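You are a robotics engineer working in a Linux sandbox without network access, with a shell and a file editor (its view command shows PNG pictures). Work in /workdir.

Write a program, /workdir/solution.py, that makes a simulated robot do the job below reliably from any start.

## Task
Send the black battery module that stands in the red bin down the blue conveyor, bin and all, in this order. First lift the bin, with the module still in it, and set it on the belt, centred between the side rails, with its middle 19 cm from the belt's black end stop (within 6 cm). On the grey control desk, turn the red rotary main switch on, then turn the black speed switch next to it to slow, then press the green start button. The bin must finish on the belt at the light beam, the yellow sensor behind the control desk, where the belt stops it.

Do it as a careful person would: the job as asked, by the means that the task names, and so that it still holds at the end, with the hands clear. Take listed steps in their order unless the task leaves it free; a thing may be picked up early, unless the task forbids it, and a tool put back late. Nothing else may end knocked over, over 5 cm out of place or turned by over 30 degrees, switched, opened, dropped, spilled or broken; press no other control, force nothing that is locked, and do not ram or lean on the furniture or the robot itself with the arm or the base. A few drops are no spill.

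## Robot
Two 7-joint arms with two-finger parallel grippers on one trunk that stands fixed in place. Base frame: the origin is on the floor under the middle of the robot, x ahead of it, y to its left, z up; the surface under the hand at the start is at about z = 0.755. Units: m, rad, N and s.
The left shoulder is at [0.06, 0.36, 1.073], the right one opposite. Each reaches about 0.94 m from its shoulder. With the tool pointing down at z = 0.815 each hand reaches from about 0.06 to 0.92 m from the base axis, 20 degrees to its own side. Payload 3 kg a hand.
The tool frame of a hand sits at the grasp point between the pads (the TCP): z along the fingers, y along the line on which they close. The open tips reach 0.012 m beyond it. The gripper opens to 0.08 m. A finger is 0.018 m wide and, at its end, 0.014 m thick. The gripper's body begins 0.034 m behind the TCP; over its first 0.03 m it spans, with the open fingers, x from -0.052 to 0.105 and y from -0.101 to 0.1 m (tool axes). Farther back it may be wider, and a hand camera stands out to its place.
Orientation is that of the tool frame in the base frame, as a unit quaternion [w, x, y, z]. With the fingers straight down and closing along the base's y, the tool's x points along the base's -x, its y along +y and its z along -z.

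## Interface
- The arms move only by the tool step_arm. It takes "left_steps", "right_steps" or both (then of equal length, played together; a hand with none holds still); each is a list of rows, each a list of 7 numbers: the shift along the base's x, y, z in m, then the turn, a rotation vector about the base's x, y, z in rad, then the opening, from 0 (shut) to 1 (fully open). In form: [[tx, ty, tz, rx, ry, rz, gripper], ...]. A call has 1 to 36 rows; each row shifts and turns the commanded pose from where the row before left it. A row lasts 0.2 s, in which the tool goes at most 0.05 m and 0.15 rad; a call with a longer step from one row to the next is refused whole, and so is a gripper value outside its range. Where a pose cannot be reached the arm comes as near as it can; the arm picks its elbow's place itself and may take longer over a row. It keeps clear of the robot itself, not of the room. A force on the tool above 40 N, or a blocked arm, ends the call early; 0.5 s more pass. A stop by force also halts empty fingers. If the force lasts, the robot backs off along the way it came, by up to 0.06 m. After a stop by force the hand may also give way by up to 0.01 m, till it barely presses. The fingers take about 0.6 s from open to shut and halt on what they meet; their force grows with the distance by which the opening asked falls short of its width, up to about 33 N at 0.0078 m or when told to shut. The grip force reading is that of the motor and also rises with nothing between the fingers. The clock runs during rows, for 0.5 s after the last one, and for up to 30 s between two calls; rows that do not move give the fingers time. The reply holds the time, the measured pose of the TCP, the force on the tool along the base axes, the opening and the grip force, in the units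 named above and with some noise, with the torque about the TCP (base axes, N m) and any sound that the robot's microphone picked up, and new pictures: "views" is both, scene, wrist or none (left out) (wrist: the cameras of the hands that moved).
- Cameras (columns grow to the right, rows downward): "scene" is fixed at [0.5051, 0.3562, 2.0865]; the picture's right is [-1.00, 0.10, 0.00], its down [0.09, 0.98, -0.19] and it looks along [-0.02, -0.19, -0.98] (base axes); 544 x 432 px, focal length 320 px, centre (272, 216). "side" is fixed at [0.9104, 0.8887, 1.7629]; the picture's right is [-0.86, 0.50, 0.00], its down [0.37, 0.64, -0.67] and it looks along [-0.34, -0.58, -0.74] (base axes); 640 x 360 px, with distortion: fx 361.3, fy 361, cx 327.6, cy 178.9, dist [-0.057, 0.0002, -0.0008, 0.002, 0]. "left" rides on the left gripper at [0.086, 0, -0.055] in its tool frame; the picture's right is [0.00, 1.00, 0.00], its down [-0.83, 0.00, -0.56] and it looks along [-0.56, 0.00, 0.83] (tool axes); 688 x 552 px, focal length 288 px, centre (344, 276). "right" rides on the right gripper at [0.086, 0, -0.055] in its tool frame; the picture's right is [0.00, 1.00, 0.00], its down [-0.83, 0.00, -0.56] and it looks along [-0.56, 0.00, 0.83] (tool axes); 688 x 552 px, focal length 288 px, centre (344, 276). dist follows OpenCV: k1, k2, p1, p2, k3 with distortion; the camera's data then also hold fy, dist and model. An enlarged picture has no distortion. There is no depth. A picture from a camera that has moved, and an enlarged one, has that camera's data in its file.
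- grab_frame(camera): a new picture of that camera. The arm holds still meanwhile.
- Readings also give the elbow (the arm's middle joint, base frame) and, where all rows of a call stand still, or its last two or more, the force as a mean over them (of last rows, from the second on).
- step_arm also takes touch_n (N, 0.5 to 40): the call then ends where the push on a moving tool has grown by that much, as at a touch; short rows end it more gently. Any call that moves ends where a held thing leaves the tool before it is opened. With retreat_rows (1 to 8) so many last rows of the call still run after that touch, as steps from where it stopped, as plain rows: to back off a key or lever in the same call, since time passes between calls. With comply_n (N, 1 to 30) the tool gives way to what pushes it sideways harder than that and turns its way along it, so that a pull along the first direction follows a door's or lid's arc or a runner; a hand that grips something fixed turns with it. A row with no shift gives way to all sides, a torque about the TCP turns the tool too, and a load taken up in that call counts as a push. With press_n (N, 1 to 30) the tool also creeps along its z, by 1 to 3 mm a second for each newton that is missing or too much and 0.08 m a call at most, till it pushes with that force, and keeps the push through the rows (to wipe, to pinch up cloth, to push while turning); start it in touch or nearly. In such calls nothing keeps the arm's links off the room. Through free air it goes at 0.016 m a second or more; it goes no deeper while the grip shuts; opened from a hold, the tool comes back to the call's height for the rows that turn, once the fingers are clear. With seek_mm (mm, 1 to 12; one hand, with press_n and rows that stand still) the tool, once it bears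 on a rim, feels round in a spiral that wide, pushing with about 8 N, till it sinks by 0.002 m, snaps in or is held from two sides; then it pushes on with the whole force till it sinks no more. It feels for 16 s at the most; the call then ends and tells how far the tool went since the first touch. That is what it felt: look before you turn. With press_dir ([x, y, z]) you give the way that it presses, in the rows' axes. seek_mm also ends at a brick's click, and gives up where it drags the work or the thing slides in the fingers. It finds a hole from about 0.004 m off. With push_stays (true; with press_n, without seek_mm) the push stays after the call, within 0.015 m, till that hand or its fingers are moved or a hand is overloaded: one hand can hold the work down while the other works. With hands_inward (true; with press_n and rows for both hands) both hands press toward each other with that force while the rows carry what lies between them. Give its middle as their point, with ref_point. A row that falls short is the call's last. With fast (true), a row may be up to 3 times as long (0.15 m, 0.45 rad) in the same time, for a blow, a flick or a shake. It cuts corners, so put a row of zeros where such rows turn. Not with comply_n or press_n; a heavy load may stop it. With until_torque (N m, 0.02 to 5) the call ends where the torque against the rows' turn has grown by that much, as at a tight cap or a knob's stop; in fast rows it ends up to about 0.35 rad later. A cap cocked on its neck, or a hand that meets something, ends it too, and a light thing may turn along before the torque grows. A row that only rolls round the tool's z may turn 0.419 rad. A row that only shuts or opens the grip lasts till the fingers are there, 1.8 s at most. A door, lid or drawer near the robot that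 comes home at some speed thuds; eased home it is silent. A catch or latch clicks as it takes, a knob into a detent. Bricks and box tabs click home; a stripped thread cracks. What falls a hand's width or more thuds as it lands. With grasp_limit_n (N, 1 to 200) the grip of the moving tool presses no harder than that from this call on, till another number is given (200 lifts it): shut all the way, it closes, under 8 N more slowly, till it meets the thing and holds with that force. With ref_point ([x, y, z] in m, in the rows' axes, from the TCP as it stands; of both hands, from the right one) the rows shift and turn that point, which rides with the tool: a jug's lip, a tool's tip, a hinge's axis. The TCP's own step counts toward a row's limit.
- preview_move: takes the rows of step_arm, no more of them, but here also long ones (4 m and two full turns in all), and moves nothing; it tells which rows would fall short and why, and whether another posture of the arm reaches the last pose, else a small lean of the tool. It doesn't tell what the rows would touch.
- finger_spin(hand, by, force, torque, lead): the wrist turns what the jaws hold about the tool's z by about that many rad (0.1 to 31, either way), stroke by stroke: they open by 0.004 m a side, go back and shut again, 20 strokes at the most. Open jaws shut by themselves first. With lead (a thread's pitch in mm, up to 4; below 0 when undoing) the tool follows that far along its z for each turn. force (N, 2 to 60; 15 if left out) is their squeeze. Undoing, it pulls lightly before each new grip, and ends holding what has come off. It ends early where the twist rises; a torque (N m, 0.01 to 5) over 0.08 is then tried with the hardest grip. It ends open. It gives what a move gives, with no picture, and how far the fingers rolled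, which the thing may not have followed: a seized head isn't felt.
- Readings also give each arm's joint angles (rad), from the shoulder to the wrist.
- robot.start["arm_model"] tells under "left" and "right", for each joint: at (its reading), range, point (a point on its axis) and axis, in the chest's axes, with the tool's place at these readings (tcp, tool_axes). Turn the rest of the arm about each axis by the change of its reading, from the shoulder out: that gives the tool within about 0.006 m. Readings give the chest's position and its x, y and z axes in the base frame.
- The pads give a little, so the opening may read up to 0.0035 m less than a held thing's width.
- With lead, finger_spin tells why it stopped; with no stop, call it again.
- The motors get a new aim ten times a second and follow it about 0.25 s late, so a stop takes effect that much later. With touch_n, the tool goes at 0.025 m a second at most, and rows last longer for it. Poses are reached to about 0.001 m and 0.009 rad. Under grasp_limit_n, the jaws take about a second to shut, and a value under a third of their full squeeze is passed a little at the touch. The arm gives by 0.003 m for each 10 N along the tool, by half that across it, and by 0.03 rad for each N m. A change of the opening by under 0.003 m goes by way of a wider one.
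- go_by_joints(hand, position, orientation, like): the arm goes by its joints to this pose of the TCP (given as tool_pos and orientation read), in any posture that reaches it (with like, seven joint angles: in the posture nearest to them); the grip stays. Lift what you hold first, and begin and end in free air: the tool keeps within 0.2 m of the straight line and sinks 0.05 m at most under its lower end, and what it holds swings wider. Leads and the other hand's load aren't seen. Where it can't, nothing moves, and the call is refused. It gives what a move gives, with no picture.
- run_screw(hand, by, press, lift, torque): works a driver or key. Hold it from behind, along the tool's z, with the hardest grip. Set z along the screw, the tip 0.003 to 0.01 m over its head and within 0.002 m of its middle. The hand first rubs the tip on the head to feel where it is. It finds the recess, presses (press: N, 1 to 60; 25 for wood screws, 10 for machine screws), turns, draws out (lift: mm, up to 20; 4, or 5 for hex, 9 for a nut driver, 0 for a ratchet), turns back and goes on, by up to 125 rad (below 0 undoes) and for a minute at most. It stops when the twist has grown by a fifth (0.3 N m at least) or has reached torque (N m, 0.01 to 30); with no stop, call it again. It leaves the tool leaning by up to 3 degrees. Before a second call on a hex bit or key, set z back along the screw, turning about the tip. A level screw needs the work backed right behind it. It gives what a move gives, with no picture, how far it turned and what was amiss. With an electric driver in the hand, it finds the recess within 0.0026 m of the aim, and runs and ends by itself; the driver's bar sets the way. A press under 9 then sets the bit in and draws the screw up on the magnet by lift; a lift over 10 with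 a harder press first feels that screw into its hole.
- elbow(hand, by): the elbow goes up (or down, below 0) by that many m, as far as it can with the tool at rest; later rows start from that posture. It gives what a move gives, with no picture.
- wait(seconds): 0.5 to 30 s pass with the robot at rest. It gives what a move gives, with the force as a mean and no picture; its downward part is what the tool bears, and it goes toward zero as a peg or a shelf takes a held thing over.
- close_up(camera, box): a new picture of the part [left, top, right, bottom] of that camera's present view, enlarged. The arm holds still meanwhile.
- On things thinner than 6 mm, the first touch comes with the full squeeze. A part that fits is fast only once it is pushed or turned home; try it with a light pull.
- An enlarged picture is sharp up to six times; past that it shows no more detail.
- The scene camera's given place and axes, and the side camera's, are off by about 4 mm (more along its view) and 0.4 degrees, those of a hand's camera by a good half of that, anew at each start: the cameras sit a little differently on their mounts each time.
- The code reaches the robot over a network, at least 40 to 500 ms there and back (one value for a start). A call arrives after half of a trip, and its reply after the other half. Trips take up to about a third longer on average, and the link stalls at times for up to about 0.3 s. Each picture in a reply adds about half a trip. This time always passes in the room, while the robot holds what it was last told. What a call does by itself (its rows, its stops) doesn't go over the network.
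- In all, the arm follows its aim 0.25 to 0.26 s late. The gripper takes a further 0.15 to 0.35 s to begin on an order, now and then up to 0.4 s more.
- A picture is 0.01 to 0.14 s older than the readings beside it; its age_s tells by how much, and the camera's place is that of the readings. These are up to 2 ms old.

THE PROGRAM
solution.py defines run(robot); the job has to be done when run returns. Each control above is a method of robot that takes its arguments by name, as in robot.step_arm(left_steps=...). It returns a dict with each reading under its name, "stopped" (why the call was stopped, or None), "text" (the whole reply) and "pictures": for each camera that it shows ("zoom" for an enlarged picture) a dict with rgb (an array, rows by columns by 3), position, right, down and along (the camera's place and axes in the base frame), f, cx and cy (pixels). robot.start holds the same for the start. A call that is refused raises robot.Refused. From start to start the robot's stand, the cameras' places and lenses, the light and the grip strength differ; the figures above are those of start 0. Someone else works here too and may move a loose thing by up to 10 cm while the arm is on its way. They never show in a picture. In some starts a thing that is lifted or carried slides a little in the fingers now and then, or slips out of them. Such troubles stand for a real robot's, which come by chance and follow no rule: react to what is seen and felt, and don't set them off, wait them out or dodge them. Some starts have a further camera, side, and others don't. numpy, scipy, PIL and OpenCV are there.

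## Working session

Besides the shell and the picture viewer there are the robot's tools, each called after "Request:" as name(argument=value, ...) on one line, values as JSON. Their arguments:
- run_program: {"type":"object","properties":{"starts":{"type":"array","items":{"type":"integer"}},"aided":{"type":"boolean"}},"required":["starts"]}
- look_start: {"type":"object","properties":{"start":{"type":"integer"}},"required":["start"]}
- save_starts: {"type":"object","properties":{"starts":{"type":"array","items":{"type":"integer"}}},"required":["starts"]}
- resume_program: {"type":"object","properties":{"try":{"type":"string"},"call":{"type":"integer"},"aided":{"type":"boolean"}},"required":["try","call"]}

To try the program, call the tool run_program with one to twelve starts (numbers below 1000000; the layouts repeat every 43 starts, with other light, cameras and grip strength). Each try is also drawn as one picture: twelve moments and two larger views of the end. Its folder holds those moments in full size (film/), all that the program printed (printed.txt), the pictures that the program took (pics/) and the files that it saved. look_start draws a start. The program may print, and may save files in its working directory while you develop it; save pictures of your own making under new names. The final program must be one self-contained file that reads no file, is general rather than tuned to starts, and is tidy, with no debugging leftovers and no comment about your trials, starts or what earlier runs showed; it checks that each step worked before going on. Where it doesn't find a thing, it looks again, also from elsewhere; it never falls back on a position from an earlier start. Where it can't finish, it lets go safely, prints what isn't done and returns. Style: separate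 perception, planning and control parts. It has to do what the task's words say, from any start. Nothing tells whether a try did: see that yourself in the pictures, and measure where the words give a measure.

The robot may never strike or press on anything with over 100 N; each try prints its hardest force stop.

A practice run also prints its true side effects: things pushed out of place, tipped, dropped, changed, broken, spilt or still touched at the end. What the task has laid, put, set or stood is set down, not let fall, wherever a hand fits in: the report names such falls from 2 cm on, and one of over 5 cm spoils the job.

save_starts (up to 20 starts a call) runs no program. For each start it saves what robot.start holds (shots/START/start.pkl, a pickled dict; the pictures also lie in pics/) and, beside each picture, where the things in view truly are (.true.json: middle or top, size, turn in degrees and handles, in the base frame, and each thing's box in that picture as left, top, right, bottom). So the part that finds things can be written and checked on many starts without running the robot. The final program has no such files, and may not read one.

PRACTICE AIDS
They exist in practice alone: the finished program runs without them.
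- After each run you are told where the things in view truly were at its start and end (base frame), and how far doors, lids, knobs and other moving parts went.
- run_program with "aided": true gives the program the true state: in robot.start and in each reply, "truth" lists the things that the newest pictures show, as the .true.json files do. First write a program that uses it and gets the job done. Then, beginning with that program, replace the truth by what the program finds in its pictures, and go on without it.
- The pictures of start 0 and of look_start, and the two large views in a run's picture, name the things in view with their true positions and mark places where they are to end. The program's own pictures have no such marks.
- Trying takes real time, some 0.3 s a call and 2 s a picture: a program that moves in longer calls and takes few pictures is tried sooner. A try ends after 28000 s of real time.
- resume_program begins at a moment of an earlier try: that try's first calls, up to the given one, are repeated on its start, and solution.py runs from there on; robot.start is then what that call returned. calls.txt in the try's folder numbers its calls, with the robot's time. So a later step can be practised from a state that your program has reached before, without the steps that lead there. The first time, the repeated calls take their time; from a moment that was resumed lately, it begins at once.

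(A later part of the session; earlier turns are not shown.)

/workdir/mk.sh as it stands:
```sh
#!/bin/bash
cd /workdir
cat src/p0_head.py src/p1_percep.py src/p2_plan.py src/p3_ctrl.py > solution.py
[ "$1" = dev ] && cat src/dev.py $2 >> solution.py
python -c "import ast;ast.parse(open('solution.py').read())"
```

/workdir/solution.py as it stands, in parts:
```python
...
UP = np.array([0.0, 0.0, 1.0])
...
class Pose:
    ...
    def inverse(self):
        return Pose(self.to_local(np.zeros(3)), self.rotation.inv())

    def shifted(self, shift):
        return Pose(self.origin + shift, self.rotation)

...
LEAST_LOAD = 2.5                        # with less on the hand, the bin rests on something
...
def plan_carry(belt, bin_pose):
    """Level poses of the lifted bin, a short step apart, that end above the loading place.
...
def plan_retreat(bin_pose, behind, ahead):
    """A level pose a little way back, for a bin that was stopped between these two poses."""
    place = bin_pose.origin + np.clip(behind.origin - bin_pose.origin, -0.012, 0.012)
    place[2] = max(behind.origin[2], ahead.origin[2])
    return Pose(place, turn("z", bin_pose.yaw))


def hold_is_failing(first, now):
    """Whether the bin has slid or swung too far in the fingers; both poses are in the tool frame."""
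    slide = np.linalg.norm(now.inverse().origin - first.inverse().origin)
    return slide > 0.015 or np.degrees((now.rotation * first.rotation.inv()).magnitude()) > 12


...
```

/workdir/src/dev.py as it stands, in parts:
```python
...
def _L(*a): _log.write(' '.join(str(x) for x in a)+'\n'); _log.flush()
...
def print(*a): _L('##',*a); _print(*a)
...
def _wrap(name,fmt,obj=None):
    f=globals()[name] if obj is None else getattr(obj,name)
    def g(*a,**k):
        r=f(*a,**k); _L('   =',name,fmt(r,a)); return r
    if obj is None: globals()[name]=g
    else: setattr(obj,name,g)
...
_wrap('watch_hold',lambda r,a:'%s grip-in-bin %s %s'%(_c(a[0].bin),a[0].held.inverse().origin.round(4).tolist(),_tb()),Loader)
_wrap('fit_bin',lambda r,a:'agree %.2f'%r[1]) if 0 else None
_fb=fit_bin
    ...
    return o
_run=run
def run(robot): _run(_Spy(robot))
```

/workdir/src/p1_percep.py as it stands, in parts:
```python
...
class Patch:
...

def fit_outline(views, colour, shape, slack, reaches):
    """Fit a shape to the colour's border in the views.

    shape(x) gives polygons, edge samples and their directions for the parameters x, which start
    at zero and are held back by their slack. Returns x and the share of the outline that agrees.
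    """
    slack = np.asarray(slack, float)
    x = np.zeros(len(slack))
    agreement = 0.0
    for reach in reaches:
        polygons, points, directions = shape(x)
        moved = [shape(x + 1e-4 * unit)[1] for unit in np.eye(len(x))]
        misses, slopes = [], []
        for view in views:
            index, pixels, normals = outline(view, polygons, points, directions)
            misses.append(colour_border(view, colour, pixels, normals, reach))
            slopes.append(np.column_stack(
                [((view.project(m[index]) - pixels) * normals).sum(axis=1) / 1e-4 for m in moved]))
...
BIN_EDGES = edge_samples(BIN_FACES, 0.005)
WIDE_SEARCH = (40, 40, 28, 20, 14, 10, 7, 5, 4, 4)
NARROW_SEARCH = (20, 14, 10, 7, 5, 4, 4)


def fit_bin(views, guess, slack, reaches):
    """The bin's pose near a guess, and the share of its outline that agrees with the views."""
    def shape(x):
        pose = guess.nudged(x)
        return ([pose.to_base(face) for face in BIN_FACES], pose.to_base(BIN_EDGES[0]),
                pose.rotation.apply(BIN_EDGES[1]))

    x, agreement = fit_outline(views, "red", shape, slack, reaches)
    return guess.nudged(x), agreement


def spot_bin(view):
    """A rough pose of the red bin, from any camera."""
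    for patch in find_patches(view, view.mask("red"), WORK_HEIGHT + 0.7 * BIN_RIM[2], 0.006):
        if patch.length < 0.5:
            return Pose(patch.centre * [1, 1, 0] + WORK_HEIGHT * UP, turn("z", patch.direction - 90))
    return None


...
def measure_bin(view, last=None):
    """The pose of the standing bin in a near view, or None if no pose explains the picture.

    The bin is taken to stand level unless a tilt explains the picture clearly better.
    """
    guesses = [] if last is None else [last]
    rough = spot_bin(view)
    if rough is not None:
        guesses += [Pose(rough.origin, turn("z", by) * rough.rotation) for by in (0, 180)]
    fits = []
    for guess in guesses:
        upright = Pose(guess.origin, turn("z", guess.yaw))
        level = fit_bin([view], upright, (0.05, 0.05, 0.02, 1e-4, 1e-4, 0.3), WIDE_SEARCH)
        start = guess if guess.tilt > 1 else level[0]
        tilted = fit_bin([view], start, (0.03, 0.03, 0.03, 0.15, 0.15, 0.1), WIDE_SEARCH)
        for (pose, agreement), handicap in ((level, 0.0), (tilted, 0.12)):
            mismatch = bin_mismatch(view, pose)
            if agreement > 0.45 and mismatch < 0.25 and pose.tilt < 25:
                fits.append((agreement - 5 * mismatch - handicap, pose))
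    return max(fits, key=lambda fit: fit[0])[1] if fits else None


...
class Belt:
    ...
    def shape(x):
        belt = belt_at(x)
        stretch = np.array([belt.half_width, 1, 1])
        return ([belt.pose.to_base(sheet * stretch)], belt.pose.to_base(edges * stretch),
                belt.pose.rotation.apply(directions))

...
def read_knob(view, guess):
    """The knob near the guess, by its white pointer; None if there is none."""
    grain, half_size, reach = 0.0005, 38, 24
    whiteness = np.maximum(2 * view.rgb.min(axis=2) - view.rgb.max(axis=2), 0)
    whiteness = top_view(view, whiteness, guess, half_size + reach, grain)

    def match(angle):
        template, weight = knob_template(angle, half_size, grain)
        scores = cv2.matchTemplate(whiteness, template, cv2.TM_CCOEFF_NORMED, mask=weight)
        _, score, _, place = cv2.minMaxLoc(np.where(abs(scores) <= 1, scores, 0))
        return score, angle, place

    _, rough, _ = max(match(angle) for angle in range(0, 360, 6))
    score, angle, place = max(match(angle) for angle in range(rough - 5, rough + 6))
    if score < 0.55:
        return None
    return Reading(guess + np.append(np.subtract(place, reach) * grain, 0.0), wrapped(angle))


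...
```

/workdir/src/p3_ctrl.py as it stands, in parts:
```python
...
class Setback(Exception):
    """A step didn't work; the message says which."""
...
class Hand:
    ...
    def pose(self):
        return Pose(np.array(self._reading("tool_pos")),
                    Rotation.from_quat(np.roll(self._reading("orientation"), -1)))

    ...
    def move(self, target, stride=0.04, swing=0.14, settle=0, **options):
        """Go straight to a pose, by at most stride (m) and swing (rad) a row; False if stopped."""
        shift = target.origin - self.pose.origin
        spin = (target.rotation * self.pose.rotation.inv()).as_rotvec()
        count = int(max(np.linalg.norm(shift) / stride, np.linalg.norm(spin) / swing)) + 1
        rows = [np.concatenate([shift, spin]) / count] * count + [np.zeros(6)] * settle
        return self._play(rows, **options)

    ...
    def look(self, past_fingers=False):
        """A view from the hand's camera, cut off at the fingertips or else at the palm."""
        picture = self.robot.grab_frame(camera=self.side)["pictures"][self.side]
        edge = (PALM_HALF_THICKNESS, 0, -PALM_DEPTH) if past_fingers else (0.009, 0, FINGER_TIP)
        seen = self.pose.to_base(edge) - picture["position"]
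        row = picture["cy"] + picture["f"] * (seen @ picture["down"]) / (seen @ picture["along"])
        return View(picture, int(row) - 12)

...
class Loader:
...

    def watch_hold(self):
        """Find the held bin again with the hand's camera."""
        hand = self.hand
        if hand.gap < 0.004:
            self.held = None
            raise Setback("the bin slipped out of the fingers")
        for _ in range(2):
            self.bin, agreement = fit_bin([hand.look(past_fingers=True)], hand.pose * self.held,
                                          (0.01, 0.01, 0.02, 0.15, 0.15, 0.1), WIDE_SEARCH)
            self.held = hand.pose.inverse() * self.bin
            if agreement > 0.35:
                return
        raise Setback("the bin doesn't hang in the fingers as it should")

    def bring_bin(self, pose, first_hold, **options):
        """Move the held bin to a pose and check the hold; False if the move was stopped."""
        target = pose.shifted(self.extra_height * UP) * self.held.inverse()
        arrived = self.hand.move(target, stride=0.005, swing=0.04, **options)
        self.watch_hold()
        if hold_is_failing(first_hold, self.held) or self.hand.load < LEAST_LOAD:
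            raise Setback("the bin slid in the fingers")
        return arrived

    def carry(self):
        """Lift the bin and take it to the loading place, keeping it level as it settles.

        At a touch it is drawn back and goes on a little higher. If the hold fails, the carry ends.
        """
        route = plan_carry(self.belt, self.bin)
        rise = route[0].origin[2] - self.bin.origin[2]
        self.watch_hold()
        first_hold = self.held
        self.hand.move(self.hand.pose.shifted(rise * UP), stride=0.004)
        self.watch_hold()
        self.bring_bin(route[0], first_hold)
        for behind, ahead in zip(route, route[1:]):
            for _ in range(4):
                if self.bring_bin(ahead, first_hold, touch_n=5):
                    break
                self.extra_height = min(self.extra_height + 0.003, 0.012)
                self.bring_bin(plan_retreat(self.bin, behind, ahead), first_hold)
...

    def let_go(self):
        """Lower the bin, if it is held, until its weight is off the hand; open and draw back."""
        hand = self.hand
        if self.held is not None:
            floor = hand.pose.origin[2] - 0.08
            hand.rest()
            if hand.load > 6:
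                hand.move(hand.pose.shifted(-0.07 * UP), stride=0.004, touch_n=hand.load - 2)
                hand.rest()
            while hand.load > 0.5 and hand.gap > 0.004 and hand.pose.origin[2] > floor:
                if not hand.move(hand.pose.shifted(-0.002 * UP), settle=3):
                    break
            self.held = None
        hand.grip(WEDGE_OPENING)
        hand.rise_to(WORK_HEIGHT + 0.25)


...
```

```bash
cd /workdir; python - <<'E'
s=open('src/p3_ctrl.py').read()
old=s[s.index("    def watch_hold(self)"):s.index("    def let_go(self)")]
s=s.replace(old,'''    def watch_hold(self):
        """Find the held bin again with the hand's camera."""
        hand = self.hand
        if hand.gap < 0.004:
            self.held = None
            raise Setback("the bin slipped out of the fingers")
        for _ in range(2):
            self.bin, agreement = track_bin(hand.look(past_fingers=True), hand.pose * self.held)
            self.held = hand.pose.inverse() * self.bin
            if agreement > 0.35:
                return
        raise Setback("the bin doesn't hang in the fingers as it should")

    def check_hold(self, first_hold, least_load=LEAST_LOAD):
        self.watch_hold()
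        if hold_is_failing(first_hold, self.held) or self.hand.load < least_load:
            raise Setback("the bin slid in the fingers")

    def bring_bin(self, pose, first_hold, **options):
        """Move the held bin to a pose and check the hold; False if the move was stopped."""
        target = pose.shifted(self.extra_height * UP) * self.held.inverse()
        arrived = self.hand.move(target, stride=0.005, swing=0.04, **options)
        self.check_hold(first_hold)
        return arrived

    def carry(self):
        """Lift the bin and take it to the loading place, keeping it level as it settles.

        At a touch it is drawn back and goes on a little higher. If the hold fails, the carry ends.
        """
        route = plan_carry(self.belt, self.bin)
        rise = route[0].origin[2] - self.bin.origin[2]
        self.watch_hold()
        first_hold = self.held
        self.hand.move(self.hand.pose.shifted(rise * UP), stride=0.004)
        self.check_hold(first_hold, least_load=-np.inf)
        self.bring_bin(route[0], first_hold)
        for behind, ahead in zip(route, route[1:]):
            for _ in range(4):
                if self.bring_bin(ahead, first_hold, touch_n=5):
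                    break
                self.extra_height = min(self.extra_height + 0.003, 0.012)
                self.bring_bin(plan_retreat(self.bin, behind, ahead), first_hold)
            else:
                raise Setback("something is in the bin's way")

''')
s=s.replace('''    def check_hold(self, first_hold, least_load=LEAST_LOAD):
        self.watch_hold()
        if hold_is_failing(first_hold, self.held) or self.hand.load < least_load:
            raise Setback("the bin slid in the fingers")
''','''    def check_hold(self, first_hold):
        self.watch_hold()
        if hold_is_failing(first_hold, self.held):
            raise Setback("the bin slid in the fingers")
''').replace("self.check_hold(first_hold, least_load=-np.inf)","self.check_hold(first_hold)").replace('''        self.check_hold(first_hold)
        return arrived''','''        self.check_hold(first_hold)
        if self.hand.load < LEAST_LOAD:
            raise Setback("the bin's weight is no longer on the hand")
        return arrived''')
open('src/p3_ctrl.py','w').write(s)

s=open('src/p1_percep.py').read()
s=s.replace('''NARROW_SEARCH = (20, 14, 10, 7, 5, 4, 4)
''','')
s=s.replace('''WIDE_SEARCH = (40, 40, 28, 20, 14, 10, 7, 5, 4, 4)
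''','')
s=s.replace('''def fit_outline(views, colour, shape, slack, reaches):''','''def fit_outline(views, colour, shape, slack):''').replace("for reach in reaches:","for reach in (40, 40, 28, 20, 14, 10, 7, 5, 4, 4):")
s=s.replace("def fit_bin(views, guess, slack, reaches):","def fit_bin(view, guess, slack):").replace('fit_outline(views, "red", shape, slack, reaches)','fit_outline([view], "red", shape, slack)').replace("that agrees with the views.\"\"\"\n    def shape(x):\n        pose = guess.nudged","that agrees with the view.\"\"\"\n    def shape(x):\n        pose = guess.nudged")
s=s.replace(", WIDE_SEARCH)",")").replace("fit_bin([view],","fit_bin(view,")
s=s.replace('''def spot_bin(view):''','''def track_bin(view, expected):
    """The pose of the bin in the hand, where it may sink and swing, and how well that fits."""
    return fit_bin(view, expected, (0.01, 0.01, 0.02, 0.15, 0.15, 0.1))


def spot_bin(view):''')
s=s.replace('''    if score < 0.55:
        return None
''','''    if score < 0.55 or np.ptp(whiteness) < 20:
        return None
''')
open('src/p1_percep.py','w').write(s)
s=open('src/dev.py').read()
i=s.index("_wrap('fit_bin'"); j=s.index("_run=run")
s=s[:i]+"_wrap('track_bin',lambda r,a:'agree %.2f'%r[1])\n"+s[j:]
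s=s.replace("_L('   =',name,fmt(r,a))","_L('   =',name,fmt(r,a))")
open('src/dev.py','w').write(s)
E
./mk.sh; grep -n "SEARCH" solution.py; awk 'length>104{print FILENAME": "FNR": "length}' solution.py; python -m pyflakes solution.py 2>&1 | head; python - <<'E'
import re
s=open('/workdir/solution.py').read()
for n in set(re.findall(r'^(?:def |class |    def )(\w+)',s,re.M)+[x for l in re.findall(r'^([A-Z_, ]+) =',s,re.M) for x in l.split(', ')]):
    if len(re.findall(r'\b'+n+r'\b',s))<2: print('unused',n)
E
sed -n '/^class Hand/,/^    def watch_hold/p' solution.py
```

```text
solution.py: 1056: 105
solution.py: 1095: 107
python3.13: No module named pyflakes
unused     MAIN_ON
unused __mul__
unused     HOVER
class Hand:
    """One arm with its gripper and camera."""

    def __init__(self, robot, side):
        self.robot, self.side = robot, side
        self.reply = robot.start
        self.opening = min(1.0, self.gap / FULL_OPENING)
        self.camera = self.pose.to_local(robot.start["pictures"][side]["position"])

    def _reading(self, name):
        return self.reply[f"{self.side}_{name}"]

    @property
    def pose(self):
        return Pose(np.array(self._reading("tool_pos")),
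                    Rotation.from_quat(np.roll(self._reading("orientation"), -1)))

    @property
    def gap(self):
        return self._reading("finger_gap")

    @property
    def load(self):
        """The weight that the hand bears; below zero it presses down."""
        return -self._reading("ft_force")[2]

    def _play(self, rows, **options):
        for first in range(0, len(rows), 36):
            steps = [[*map(float, row), self.opening] for row in rows[first:first + 36]]
            self.reply = self.robot.step_arm(**{f"{self.side}_steps": steps}, **options)
            if self.reply["stopped"]:
                return False
        return True

    def move(self, target, stride=0.04, swing=0.14, settle=0, **options):
        """Go straight to a pose, by at most stride (m) and swing (rad) a row; False if stopped."""
        shift = target.origin - self.pose.origin
        spin = (target.rotation * self.pose.rotation.inv()).as_rotvec()
        count = int(max(np.linalg.norm(shift) / stride, np.linalg.norm(spin) / swing)) + 1
        rows = [np.concatenate([shift, spin]) / count] * count + [np.zeros(6)] * settle
        return self._play(rows, **options)

    def go(self, target, tolerance=0.015, **options):
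        """Move through free air and make sure of arriving."""
        self.move(target, **options)
        if np.linalg.norm(self.pose.origin - target.origin) > tolerance:
            raise Setback(f"the {self.side} hand didn't get to {target.origin.round(2)}")

    def rise_to(self, height):
        if self.pose.origin[2] < height - 0.005:
            self.move(self.pose.shifted((height - self.pose.origin[2]) * UP), stride=0.025)

    def travel(self, target, height=WORK_HEIGHT + 0.25, tolerance=0.015):
        """Go to a pose by way of a height that clears what lies between."""
        if np.linalg.norm((target.origin - self.pose.origin)[:2]) > 0.02:
            self.rise_to(height)
            if target.origin[2] < height - 0.005:
                self.go(target.shifted((height - target.origin[2]) * UP), tolerance)
        self.go(target, tolerance)

    def grip(self, opening, **options):
        self.opening = opening
        self._play([np.zeros(6)] * 4, **options)

    def rest(self, seconds=0.5):
        self.reply = self.robot.wait(seconds=seconds)

    def with_camera_at(self, place, rotation):
        return Pose(place - rotation.apply(self.camera), rotation)

    def look(self, past_fingers=False):
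        """A view from the hand's camera, cut off at the fingertips or else at the palm."""
        picture = self.robot.grab_frame(camera=self.side)["pictures"][self.side]
        edge = (PALM_HALF_THICKNESS, 0, -PALM_DEPTH) if past_fingers else (0.009, 0, FINGER_TIP)
        seen = self.pose.to_base(edge) - picture["position"]
        row = picture["cy"] + picture["f"] * (seen @ picture["down"]) / (seen @ picture["along"])
        return View(picture, int(row) - 12)

    def look_from(self, place, rotation, past_fingers=False):
        """A view from high above the work, from as near to this place as the camera gets."""
        self.travel(self.with_camera_at(place, rotation), tolerance=0.12)
        return self.look(past_fingers)


def fixed_view(robot, camera):
    return View(robot.grab_frame(camera=camera)["pictures"][camera])


def search(hand, name, spot):
    """Look for a thing with the fixed cameras, then with the hand's camera from several places."""
    for camera in ("scene", "side"):
        if camera in hand.robot.start["pictures"]:
            found = spot(fixed_view(hand.robot, camera))
            if found is not None:
                return found
    for place in search_places(hand.side):
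        for view in (hand.look_from(place, fingers_down(0)), fixed_view(hand.robot, "scene")):
            found = spot(view)
            if found is not None:
                return found
    raise Setback(f"the {name} wasn't found")


class Loader:
    """Sets the bin on the belt with the left hand."""

    def __init__(self, robot):
        self.hand = Hand(robot, "left")
        self.belt = None
        self.bin = None
        self.viewpoints = deque(BIN_VIEWPOINTS)
        self.held = None                # the bin's pose in the tool frame, while it is held
        self.extra_height = 0.0

    def load(self):
        if self.belt is None:
            attempt(2, self.find_belt)
        attempt(10, self.place_bin)
        self.hand.travel(LEFT_HAND_REST, tolerance=0.12)

    def find_belt(self):
        rough = search(self.hand, "belt", spot_belt)
        for aside, along in ((0.0, -0.04), (-0.05, -0.02), (-0.02, -0.08)):
            views = [self.hand.look_from(rough.pose.to_base([aside, along, height]),
                                         rough.pose.rotation * WEDGE) for height in (0.42, 0.27)]
            self.belt = measure_belt(views, rough)
            if self.belt is not None:
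                return
        raise Setback("the belt's end wasn't seen clearly")

    def find_bin(self):
        """Look down into the bin, from where it was last known or else from where it is spotted."""
        rough = self.bin or search(self.hand, "bin", spot_bin)
        for _ in range(4):
            frame = facing_away(Pose(rough.origin, turn("z", rough.yaw)))
            view = self.hand.look_from(frame.to_base(self.viewpoints[0]), frame.rotation * WEDGE, True)
            self.bin = measure_bin(view, self.bin)
            if self.bin is None:
                self.viewpoints.rotate()
            elif np.linalg.norm(self.bin.origin - rough.origin) < 0.05:
                return view
            rough = self.bin or spot_bin(view) or search(self.hand, "bin", spot_bin)
        self.bin = None
        raise Setback("the bin wasn't seen clearly")

    def place_bin(self):
        """Take the bin from wherever it stands to the loading place, and check it there."""
        view = self.find_bin()
        if not is_loaded(self.belt, self.bin):
            try:
                self.grasp(view)
                self.carry()
            finally:
                self.let_go()
            view = self.find_bin()
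            if not is_loaded(self.belt, self.bin):
                raise Setback("the bin doesn't stand at the loading place")
        self.locate_module(view)

    def locate_module(self, view):
        module = find_module(view, self.bin)
        if module is None:
            self.viewpoints.rotate()
            raise Setback("the module wasn't seen standing in the bin")
        return self.bin.to_base([*module, 0.0])

    def approach(self, view):
        """Bring the open fingers above the bin's wall; returns the pose for the grasp."""
        hand = self.hand
        module = self.locate_module(view)
        for height in (0.14, 0.065):
            hand.go(plan_grasp(self.bin, module).shifted(height * UP), stride=0.03)
            view = hand.look(past_fingers=True)
            expected, self.bin = self.bin, measure_bin(view, self.bin)
            if self.bin is None or np.linalg.norm(self.bin.origin - expected.origin) > 0.02:
                raise Setback("the bin isn't where it was")
            if height > 0.1:
                module = self.locate_module(view)
        return plan_grasp(self.bin, module)

    def grasp(self, view):
        """Wedge the near wall between the fingers."""
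        hand = self.hand
        hand.grip(WEDGE_OPENING)
        grasp = self.approach(view)
        hand.go(grasp.shifted(0.06 * UP), stride=0.02)
        hand.move(grasp.shifted(-0.014 * UP), stride=0.004, touch_n=4)
        if abs(hand.pose.origin[2] - grasp.origin[2]) > 0.012:
            raise Setback("the palm didn't come to rest on the bin's rim")
        hand.grip(0.0)
        if not 0.005 < hand.gap < 0.022:
            raise Setback("the fingers didn't close on the bin's wall")
        self.held = hand.pose.inverse() * self.bin

    def watch_hold(self):
```

```bash
cd /workdir && ./mk.sh && wc -l solution.py && awk 'length>104{print FILENAME": "FNR": "length}' solution.py && sed -n 1,330p solution.py
```

```text
1179 solution.py
solution.py: 1056: 105
solution.py: 1095: 107
"""Send the battery module down the conveyor in its red bin.

The left hand sets the bin on the belt; the right hand works the control desk.
The file has four parts: what is known about the things, perception, planning and control.
"""
from collections import deque
from dataclasses import dataclass

import cv2
import numpy as np
from scipy.ndimage import map_coordinates
from scipy.spatial.transform import Rotation

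# ----------------------------------------------------------------------------------------------
# Shapes of the things and of the hand (m, N, degrees)
# ----------------------------------------------------------------------------------------------

UP = np.array([0.0, 0.0, 1.0])
WORK_HEIGHT = 0.755                     # rough height of the work, a first guess for every search

# Bin frame: origin under the middle of the floor, x across, y from the low front to the back.
BIN_RIM = (0.082, 0.139, 0.119)         # half width, half length and height at the rim
BIN_FOOT = (0.081, 0.133, 0.0)
BIN_FRONT_HEIGHT, BIN_CORNER_POST = 0.064, 0.009
MODULE_RADIUS, LID_RADIUS, MODULE_TOP = 0.043, 0.039, 0.164
MODULE_WEIGHT_SHARE = 0.62

END_STOP_HEIGHT = 0.03
LOADING_DISTANCE = 0.19                 # from the end stop to the middle of the bin

KNOB_RADIUS = 0.016

# Hand, in its tool frame.
FULL_OPENING = 0.08
PALM_DEPTH, PALM_HALF_THICKNESS, PALM_HALF_SPAN = 0.034, 0.02, 0.1
FINGER_TIP = 0.012


def turn(axis, degrees):
    return Rotation.from_euler(axis, degrees, degrees=True)


def wrapped(degrees):
    return (degrees + 180.0) % 360.0 - 180.0


def bearing(vector):
    return float(np.degrees(np.arctan2(vector[1], vector[0])))


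@dataclass
class Pose:
    """A frame, given by its origin and rotation in the base frame."""
    origin: np.ndarray
    rotation: Rotation

    def to_base(self, points):
        return self.origin + self.rotation.apply(points)

    def to_local(self, points):
        return self.rotation.inv().apply(np.asarray(points) - self.origin)

    def __mul__(self, other):
        return Pose(self.to_base(other.origin), self.rotation * other.rotation)

    def inverse(self):
        return Pose(self.to_local(np.zeros(3)), self.rotation.inv())

    def shifted(self, shift):
        return Pose(self.origin + shift, self.rotation)

    def nudged(self, step):
        """This pose shifted by step[:3] and turned about its origin by step[3:]."""
        return Pose(self.origin + step[:3], Rotation.from_rotvec(step[3:]) * self.rotation)

    @property
    def yaw(self):
        return bearing(self.rotation.apply([1.0, 0.0, 0.0]))

    @property
    def tilt(self):
        return float(np.degrees(np.arccos(np.clip(self.rotation.apply(UP)[2], -1.0, 1.0))))


# ----------------------------------------------------------------------------------------------
# Perception
# ----------------------------------------------------------------------------------------------

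COLOUR_LEVELS = {"red": 0.13, "violet": 0.08, "green": 0.05, "yellow": 0.10}
FAINT = 0.35                            # share of its level that a colour keeps under glare


class View:
    """A picture, freed of distortion and colour cast, with the camera that took it."""

    def __init__(self, picture, last_row=None):
        rgb = np.ascontiguousarray(picture["rgb"][:last_row])
        self.focal = np.array([picture["f"], picture.get("fy") or picture["f"]], float)
        self.centre = np.array([picture["cx"], picture["cy"]], float) - 0.5
        self.position = np.array(picture["position"], float)
        self.axes = np.array([picture["right"], picture["down"], picture["along"]], float)
        self.size = np.array(rgb.shape[1::-1])
        if picture.get("dist") is not None:
            matrix = np.diag([*self.focal, 1.0])
            matrix[:2, 2] = self.centre
            rgb = cv2.undistort(rgb, matrix, np.array(picture["dist"], float))
        self.rgb = self._balanced(cv2.GaussianBlur(rgb.astype(np.float32), (0, 0), 0.7))
        self.grey = self.rgb.mean(axis=2)
        self._scores = {}

    @staticmethod
    def _balanced(rgb):
        pixels = rgb[::4, ::4].reshape(-1, 3)
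        greyish = pixels[np.ptp(pixels, axis=1) < 0.2 * pixels.max(axis=1)]
        if len(greyish) < 100:
            return rgb
        cast = np.median(greyish / greyish.mean(axis=1, keepdims=True), axis=0)
        return rgb / cast.astype(np.float32)

    def score(self, colour):
        """How strongly each pixel shows the colour, whatever its brightness."""
        if colour not in self._scores:
            r, g, b = np.moveaxis(self.rgb / (3 * self.grey + 30)[..., None], 2, 0)
            self._scores = {"red": r - g - abs(g - b),
                            "violet": b - g - 2.5 * abs(g - r),
                            "green": g - np.maximum(r, b),
                            "yellow": g - b - abs(r - g)}
        return self._scores[colour]

    def mask(self, colour, share=1.0):
        return (self.score(colour) > share * COLOUR_LEVELS[colour]).astype(np.uint8)

    def in_camera(self, points):
        return (np.asarray(points) - self.position) @ self.axes.T

    def to_pixels(self, seen):
        return self.centre + self.focal * seen[..., :2] / np.maximum(seen[..., 2:], 1e-3)

    def project(self, points):
        return self.to_pixels(self.in_camera(points))

    def rays(self, pixels):
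        flat = (np.asarray(pixels) - self.centre) / self.focal
        return flat @ self.axes[:2] + self.axes[2]

    def on_level(self, pixels, height):
        """Where the rays through these pixels meet the level plane at that height."""
        rays = self.rays(pixels)
        return self.position + rays * (height - self.position[2]) / np.minimum(rays[..., 2:], -1e-3)

    def contains(self, pixels, margin=3):
        return np.all((pixels >= margin) & (pixels < self.size - margin), axis=-1)

    def paint(self, polygons):
        """The mask that these convex polygons in space cover in the picture."""
        mask = np.zeros(self.size[::-1], np.uint8)
        for polygon in polygons:
            seen = clip_near(self.in_camera(polygon))
            if len(seen) >= 3:
                corners = np.round(self.to_pixels(seen) * 16).astype(np.int32)
                cv2.fillConvexPoly(mask, cv2.convexHull(corners), 1, shift=4)
        return mask


def clip_near(polygon, near=0.015):
    """The part of a polygon, in camera axes, that lies in front of the camera."""
    kept = []
    for a, b in zip(polygon, np.roll(polygon, -1, axis=0)):
        if a[2] >= near:
            kept.append(a)
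        if (a[2] >= near) != (b[2] >= near):
            kept.append(a + (b - a) * (near - a[2]) / (b[2] - a[2]))
    return np.array(kept)


def sample(image, pixels):
    return map_coordinates(image, [pixels[..., 1], pixels[..., 0]], order=1, mode="nearest",
                           output=np.float32)


def triangulate(sightings):
    """The point nearest to the rays of these (view, pixel) pairs, and its worst miss in m."""
    across = []
    for view, pixel in sightings:
        ray = view.rays(pixel)
        across.append(np.eye(3) - np.outer(ray, ray) / (ray @ ray))
    places = [view.position for view, _ in sightings]
    point = np.linalg.solve(sum(across), sum(a @ p for a, p in zip(across, places)))
    return point, max(np.linalg.norm(a @ (point - p)) for a, p in zip(across, places))


@dataclass
class Patch:
    """A connected area of one colour, measured on a level plane."""
    pixels: np.ndarray
    centre: np.ndarray
    area: float
    length: float
    width: float
    direction: float


def find_patches(view, mask, height, least_area):
    """The patches of a mask that lie within the robot's surroundings, the largest first."""
    _, labels, stats, _ = cv2.connectedComponentsWithStats(mask)
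    patches = []
    for label in np.flatnonzero(stats[1:, cv2.CC_STAT_AREA] >= 4) + 1:
        left, top, width, tall = stats[label, :4]
        rows, columns = np.nonzero(labels[top:top + tall, left:left + width] == label)
        pixels = np.column_stack([columns + left, rows + top]).astype(float)
        points = view.on_level(pixels, height)
        near = np.linalg.norm(points[:, :2], axis=1) < 1.4
        if near.sum() < 4:
            continue
        pixels, points = pixels[near], points[near]
        depth = view.in_camera(points)[:, 2]
        area = np.sum(depth ** 3) / (view.focal.prod() * (view.position[2] - height))
        if area >= least_area:
            middle, sides, angle = cv2.minAreaRect(points[:, :2].astype(np.float32))
            patches.append(Patch(pixels, np.array([*middle, height]), area, max(sides), min(sides),
                                 angle if sides[0] >= sides[1] else angle + 90.0))
    return sorted(patches, key=lambda patch: -patch.area)


# ---- Fitting the outline of a coloured shape

def edge_samples(polygons, spacing):
    """Points along the edges of the polygons, and the direction of the edge at each."""
    points, directions, done = [], [], set()
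    for polygon in polygons:
        for a, b in zip(polygon, np.roll(polygon, -1, axis=0)):
            key = frozenset([tuple(a), tuple(b)])
            if key not in done:
                done.add(key)
                length = np.linalg.norm(b - a)
                count = max(1, int(length / spacing))
                points.extend(a + (b - a) * (np.arange(count)[:, None] + 0.5) / count)
                directions.extend([(b - a) / length] * count)
    return np.array(points), np.array(directions)


def outline(view, polygons, points, directions):
    """Which edge samples lie on the outline of the shape, their pixels and outward normals."""
    pixels = view.project(points)
    along = view.project(points + 1e-3 * directions) - pixels
    normals = along[:, ::-1] * [1, -1] / (np.linalg.norm(along, axis=1, keepdims=True) + 1e-9)
    cover = view.paint(polygons)
    outward = sample(cover, pixels - 2.5 * normals) - sample(cover, pixels + 2.5 * normals)
    usable = (abs(outward) > 0.9) & view.contains(pixels) & (view.in_camera(points)[:, 2] > 0.03)
    index = np.flatnonzero(usable)
    return index, pixels[index], normals[index] * np.sign(outward[index])[:, None]


def colour_border(view, colour, pixels, normals, reach):
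    """How far along each normal the colour ends, in pixels; NaN where it doesn't within reach."""
    def profiles(steps):
        return sample(view.score(colour), pixels[:, None] + steps[..., None] * normals[:, None])

    steps = np.arange(-reach - 2, reach + 4.0)
    coloured = profiles(steps[None]) > FAINT * COLOUR_LEVELS[colour]
    falls = coloured[:, :-3] & coloured[:, 1:-2] & ~coloured[:, 2:-1] & ~coloured[:, 3:]
    last = steps[1 + np.where(falls, abs(steps[1:-2]), np.inf).argmin(axis=1)]
    slope = profiles(last[:, None] + np.arange(-3.0, 3.0))
    filled = np.clip(slope / (slope.max(axis=1, keepdims=True) + 1e-9), 0, 1)
    filled = np.maximum.accumulate(filled[:, ::-1], axis=1).sum(axis=1)
    return np.where(falls.any(axis=1), last - 3.5 + filled, np.nan)


def fit_outline(views, colour, shape, slack):
    """Fit a shape to the colour's border in the views.

    shape(x) gives polygons, edge samples and their directions for the parameters x, which start
    at zero and are held back by their slack. Returns x and the share of the outline that agrees.
    """
    slack = np.asarray(slack, float)
    x = np.zeros(len(slack))
    agreement = 0.0
    for reach in (40, 40, 28, 20, 14, 10, 7, 5, 4, 4):
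        polygons, points, directions = shape(x)
        moved = [shape(x + 1e-4 * unit)[1] for unit in np.eye(len(x))]
        misses, slopes = [], []
        for view in views:
            index, pixels, normals = outline(view, polygons, points, directions)
            misses.append(colour_border(view, colour, pixels, normals, reach))
            slopes.append(np.column_stack(
                [((view.project(m[index]) - pixels) * normals).sum(axis=1) / 1e-4 for m in moved]))
        misses, slopes = np.concatenate(misses), np.vstack(slopes)
        found = ~np.isnan(misses)
        if found.sum() < 15:
            return x, 0.0
        misses, slopes = misses[found], slopes[found]
        scale = max(1.0, reach / 5)
        step = np.zeros(len(x))
        for _ in range(5):
            weights = 1 / (1 + ((misses - slopes @ step) / scale) ** 2) ** 2 / (3 * scale) ** 2
            step = np.linalg.solve(slopes.T @ (slopes * weights[:, None]) + np.diag(slack ** -2),
                                   slopes.T @ (weights * misses) - x / slack ** 2)
        x = x + step
        agreement = np.sum(abs(misses - slopes @ step) < 2.0) / len(found)
    return x, agreement


# ---- The bin and the module

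def bin_faces():
    def corner(side, end, height, inset=0.0):
        x, y, z = np.add(BIN_FOOT, np.subtract(BIN_RIM, BIN_FOOT) * height / BIN_RIM[2])
        return side * (x - inset), end * y, z

    rim, front, post = BIN_RIM[2], BIN_FRONT_HEIGHT, BIN_CORNER_POST
    faces = [[corner(-1, -1, 0), corner(1, -1, 0), corner(1, 1, 0), corner(-1, 1, 0)]]
    for end, top in ((-1, front), (1, rim)):
        faces.append([corner(-1, end, 0), corner(1, end, 0),
                      corner(1, end, top), corner(-1, end, top)])
    for side in (-1, 1):
        faces.append([corner(side, -1, 0), corner(side, 1, 0),
                      corner(side, 1, rim), corner(side, -1, rim)])
        faces.append([corner(side, -1, front), corner(side, -1, front, post),
                      corner(side, -1, rim, post), corner(side, -1, rim)])
    return np.array(faces)


BIN_FACES = bin_faces()
BIN_EDGES = edge_samples(BIN_FACES, 0.005)


def fit_bin(view, guess, slack):
    """The bin's pose near a guess, and the share of its outline that agrees with the view."""
    def shape(x):
        pose = guess.nudged(x)
```

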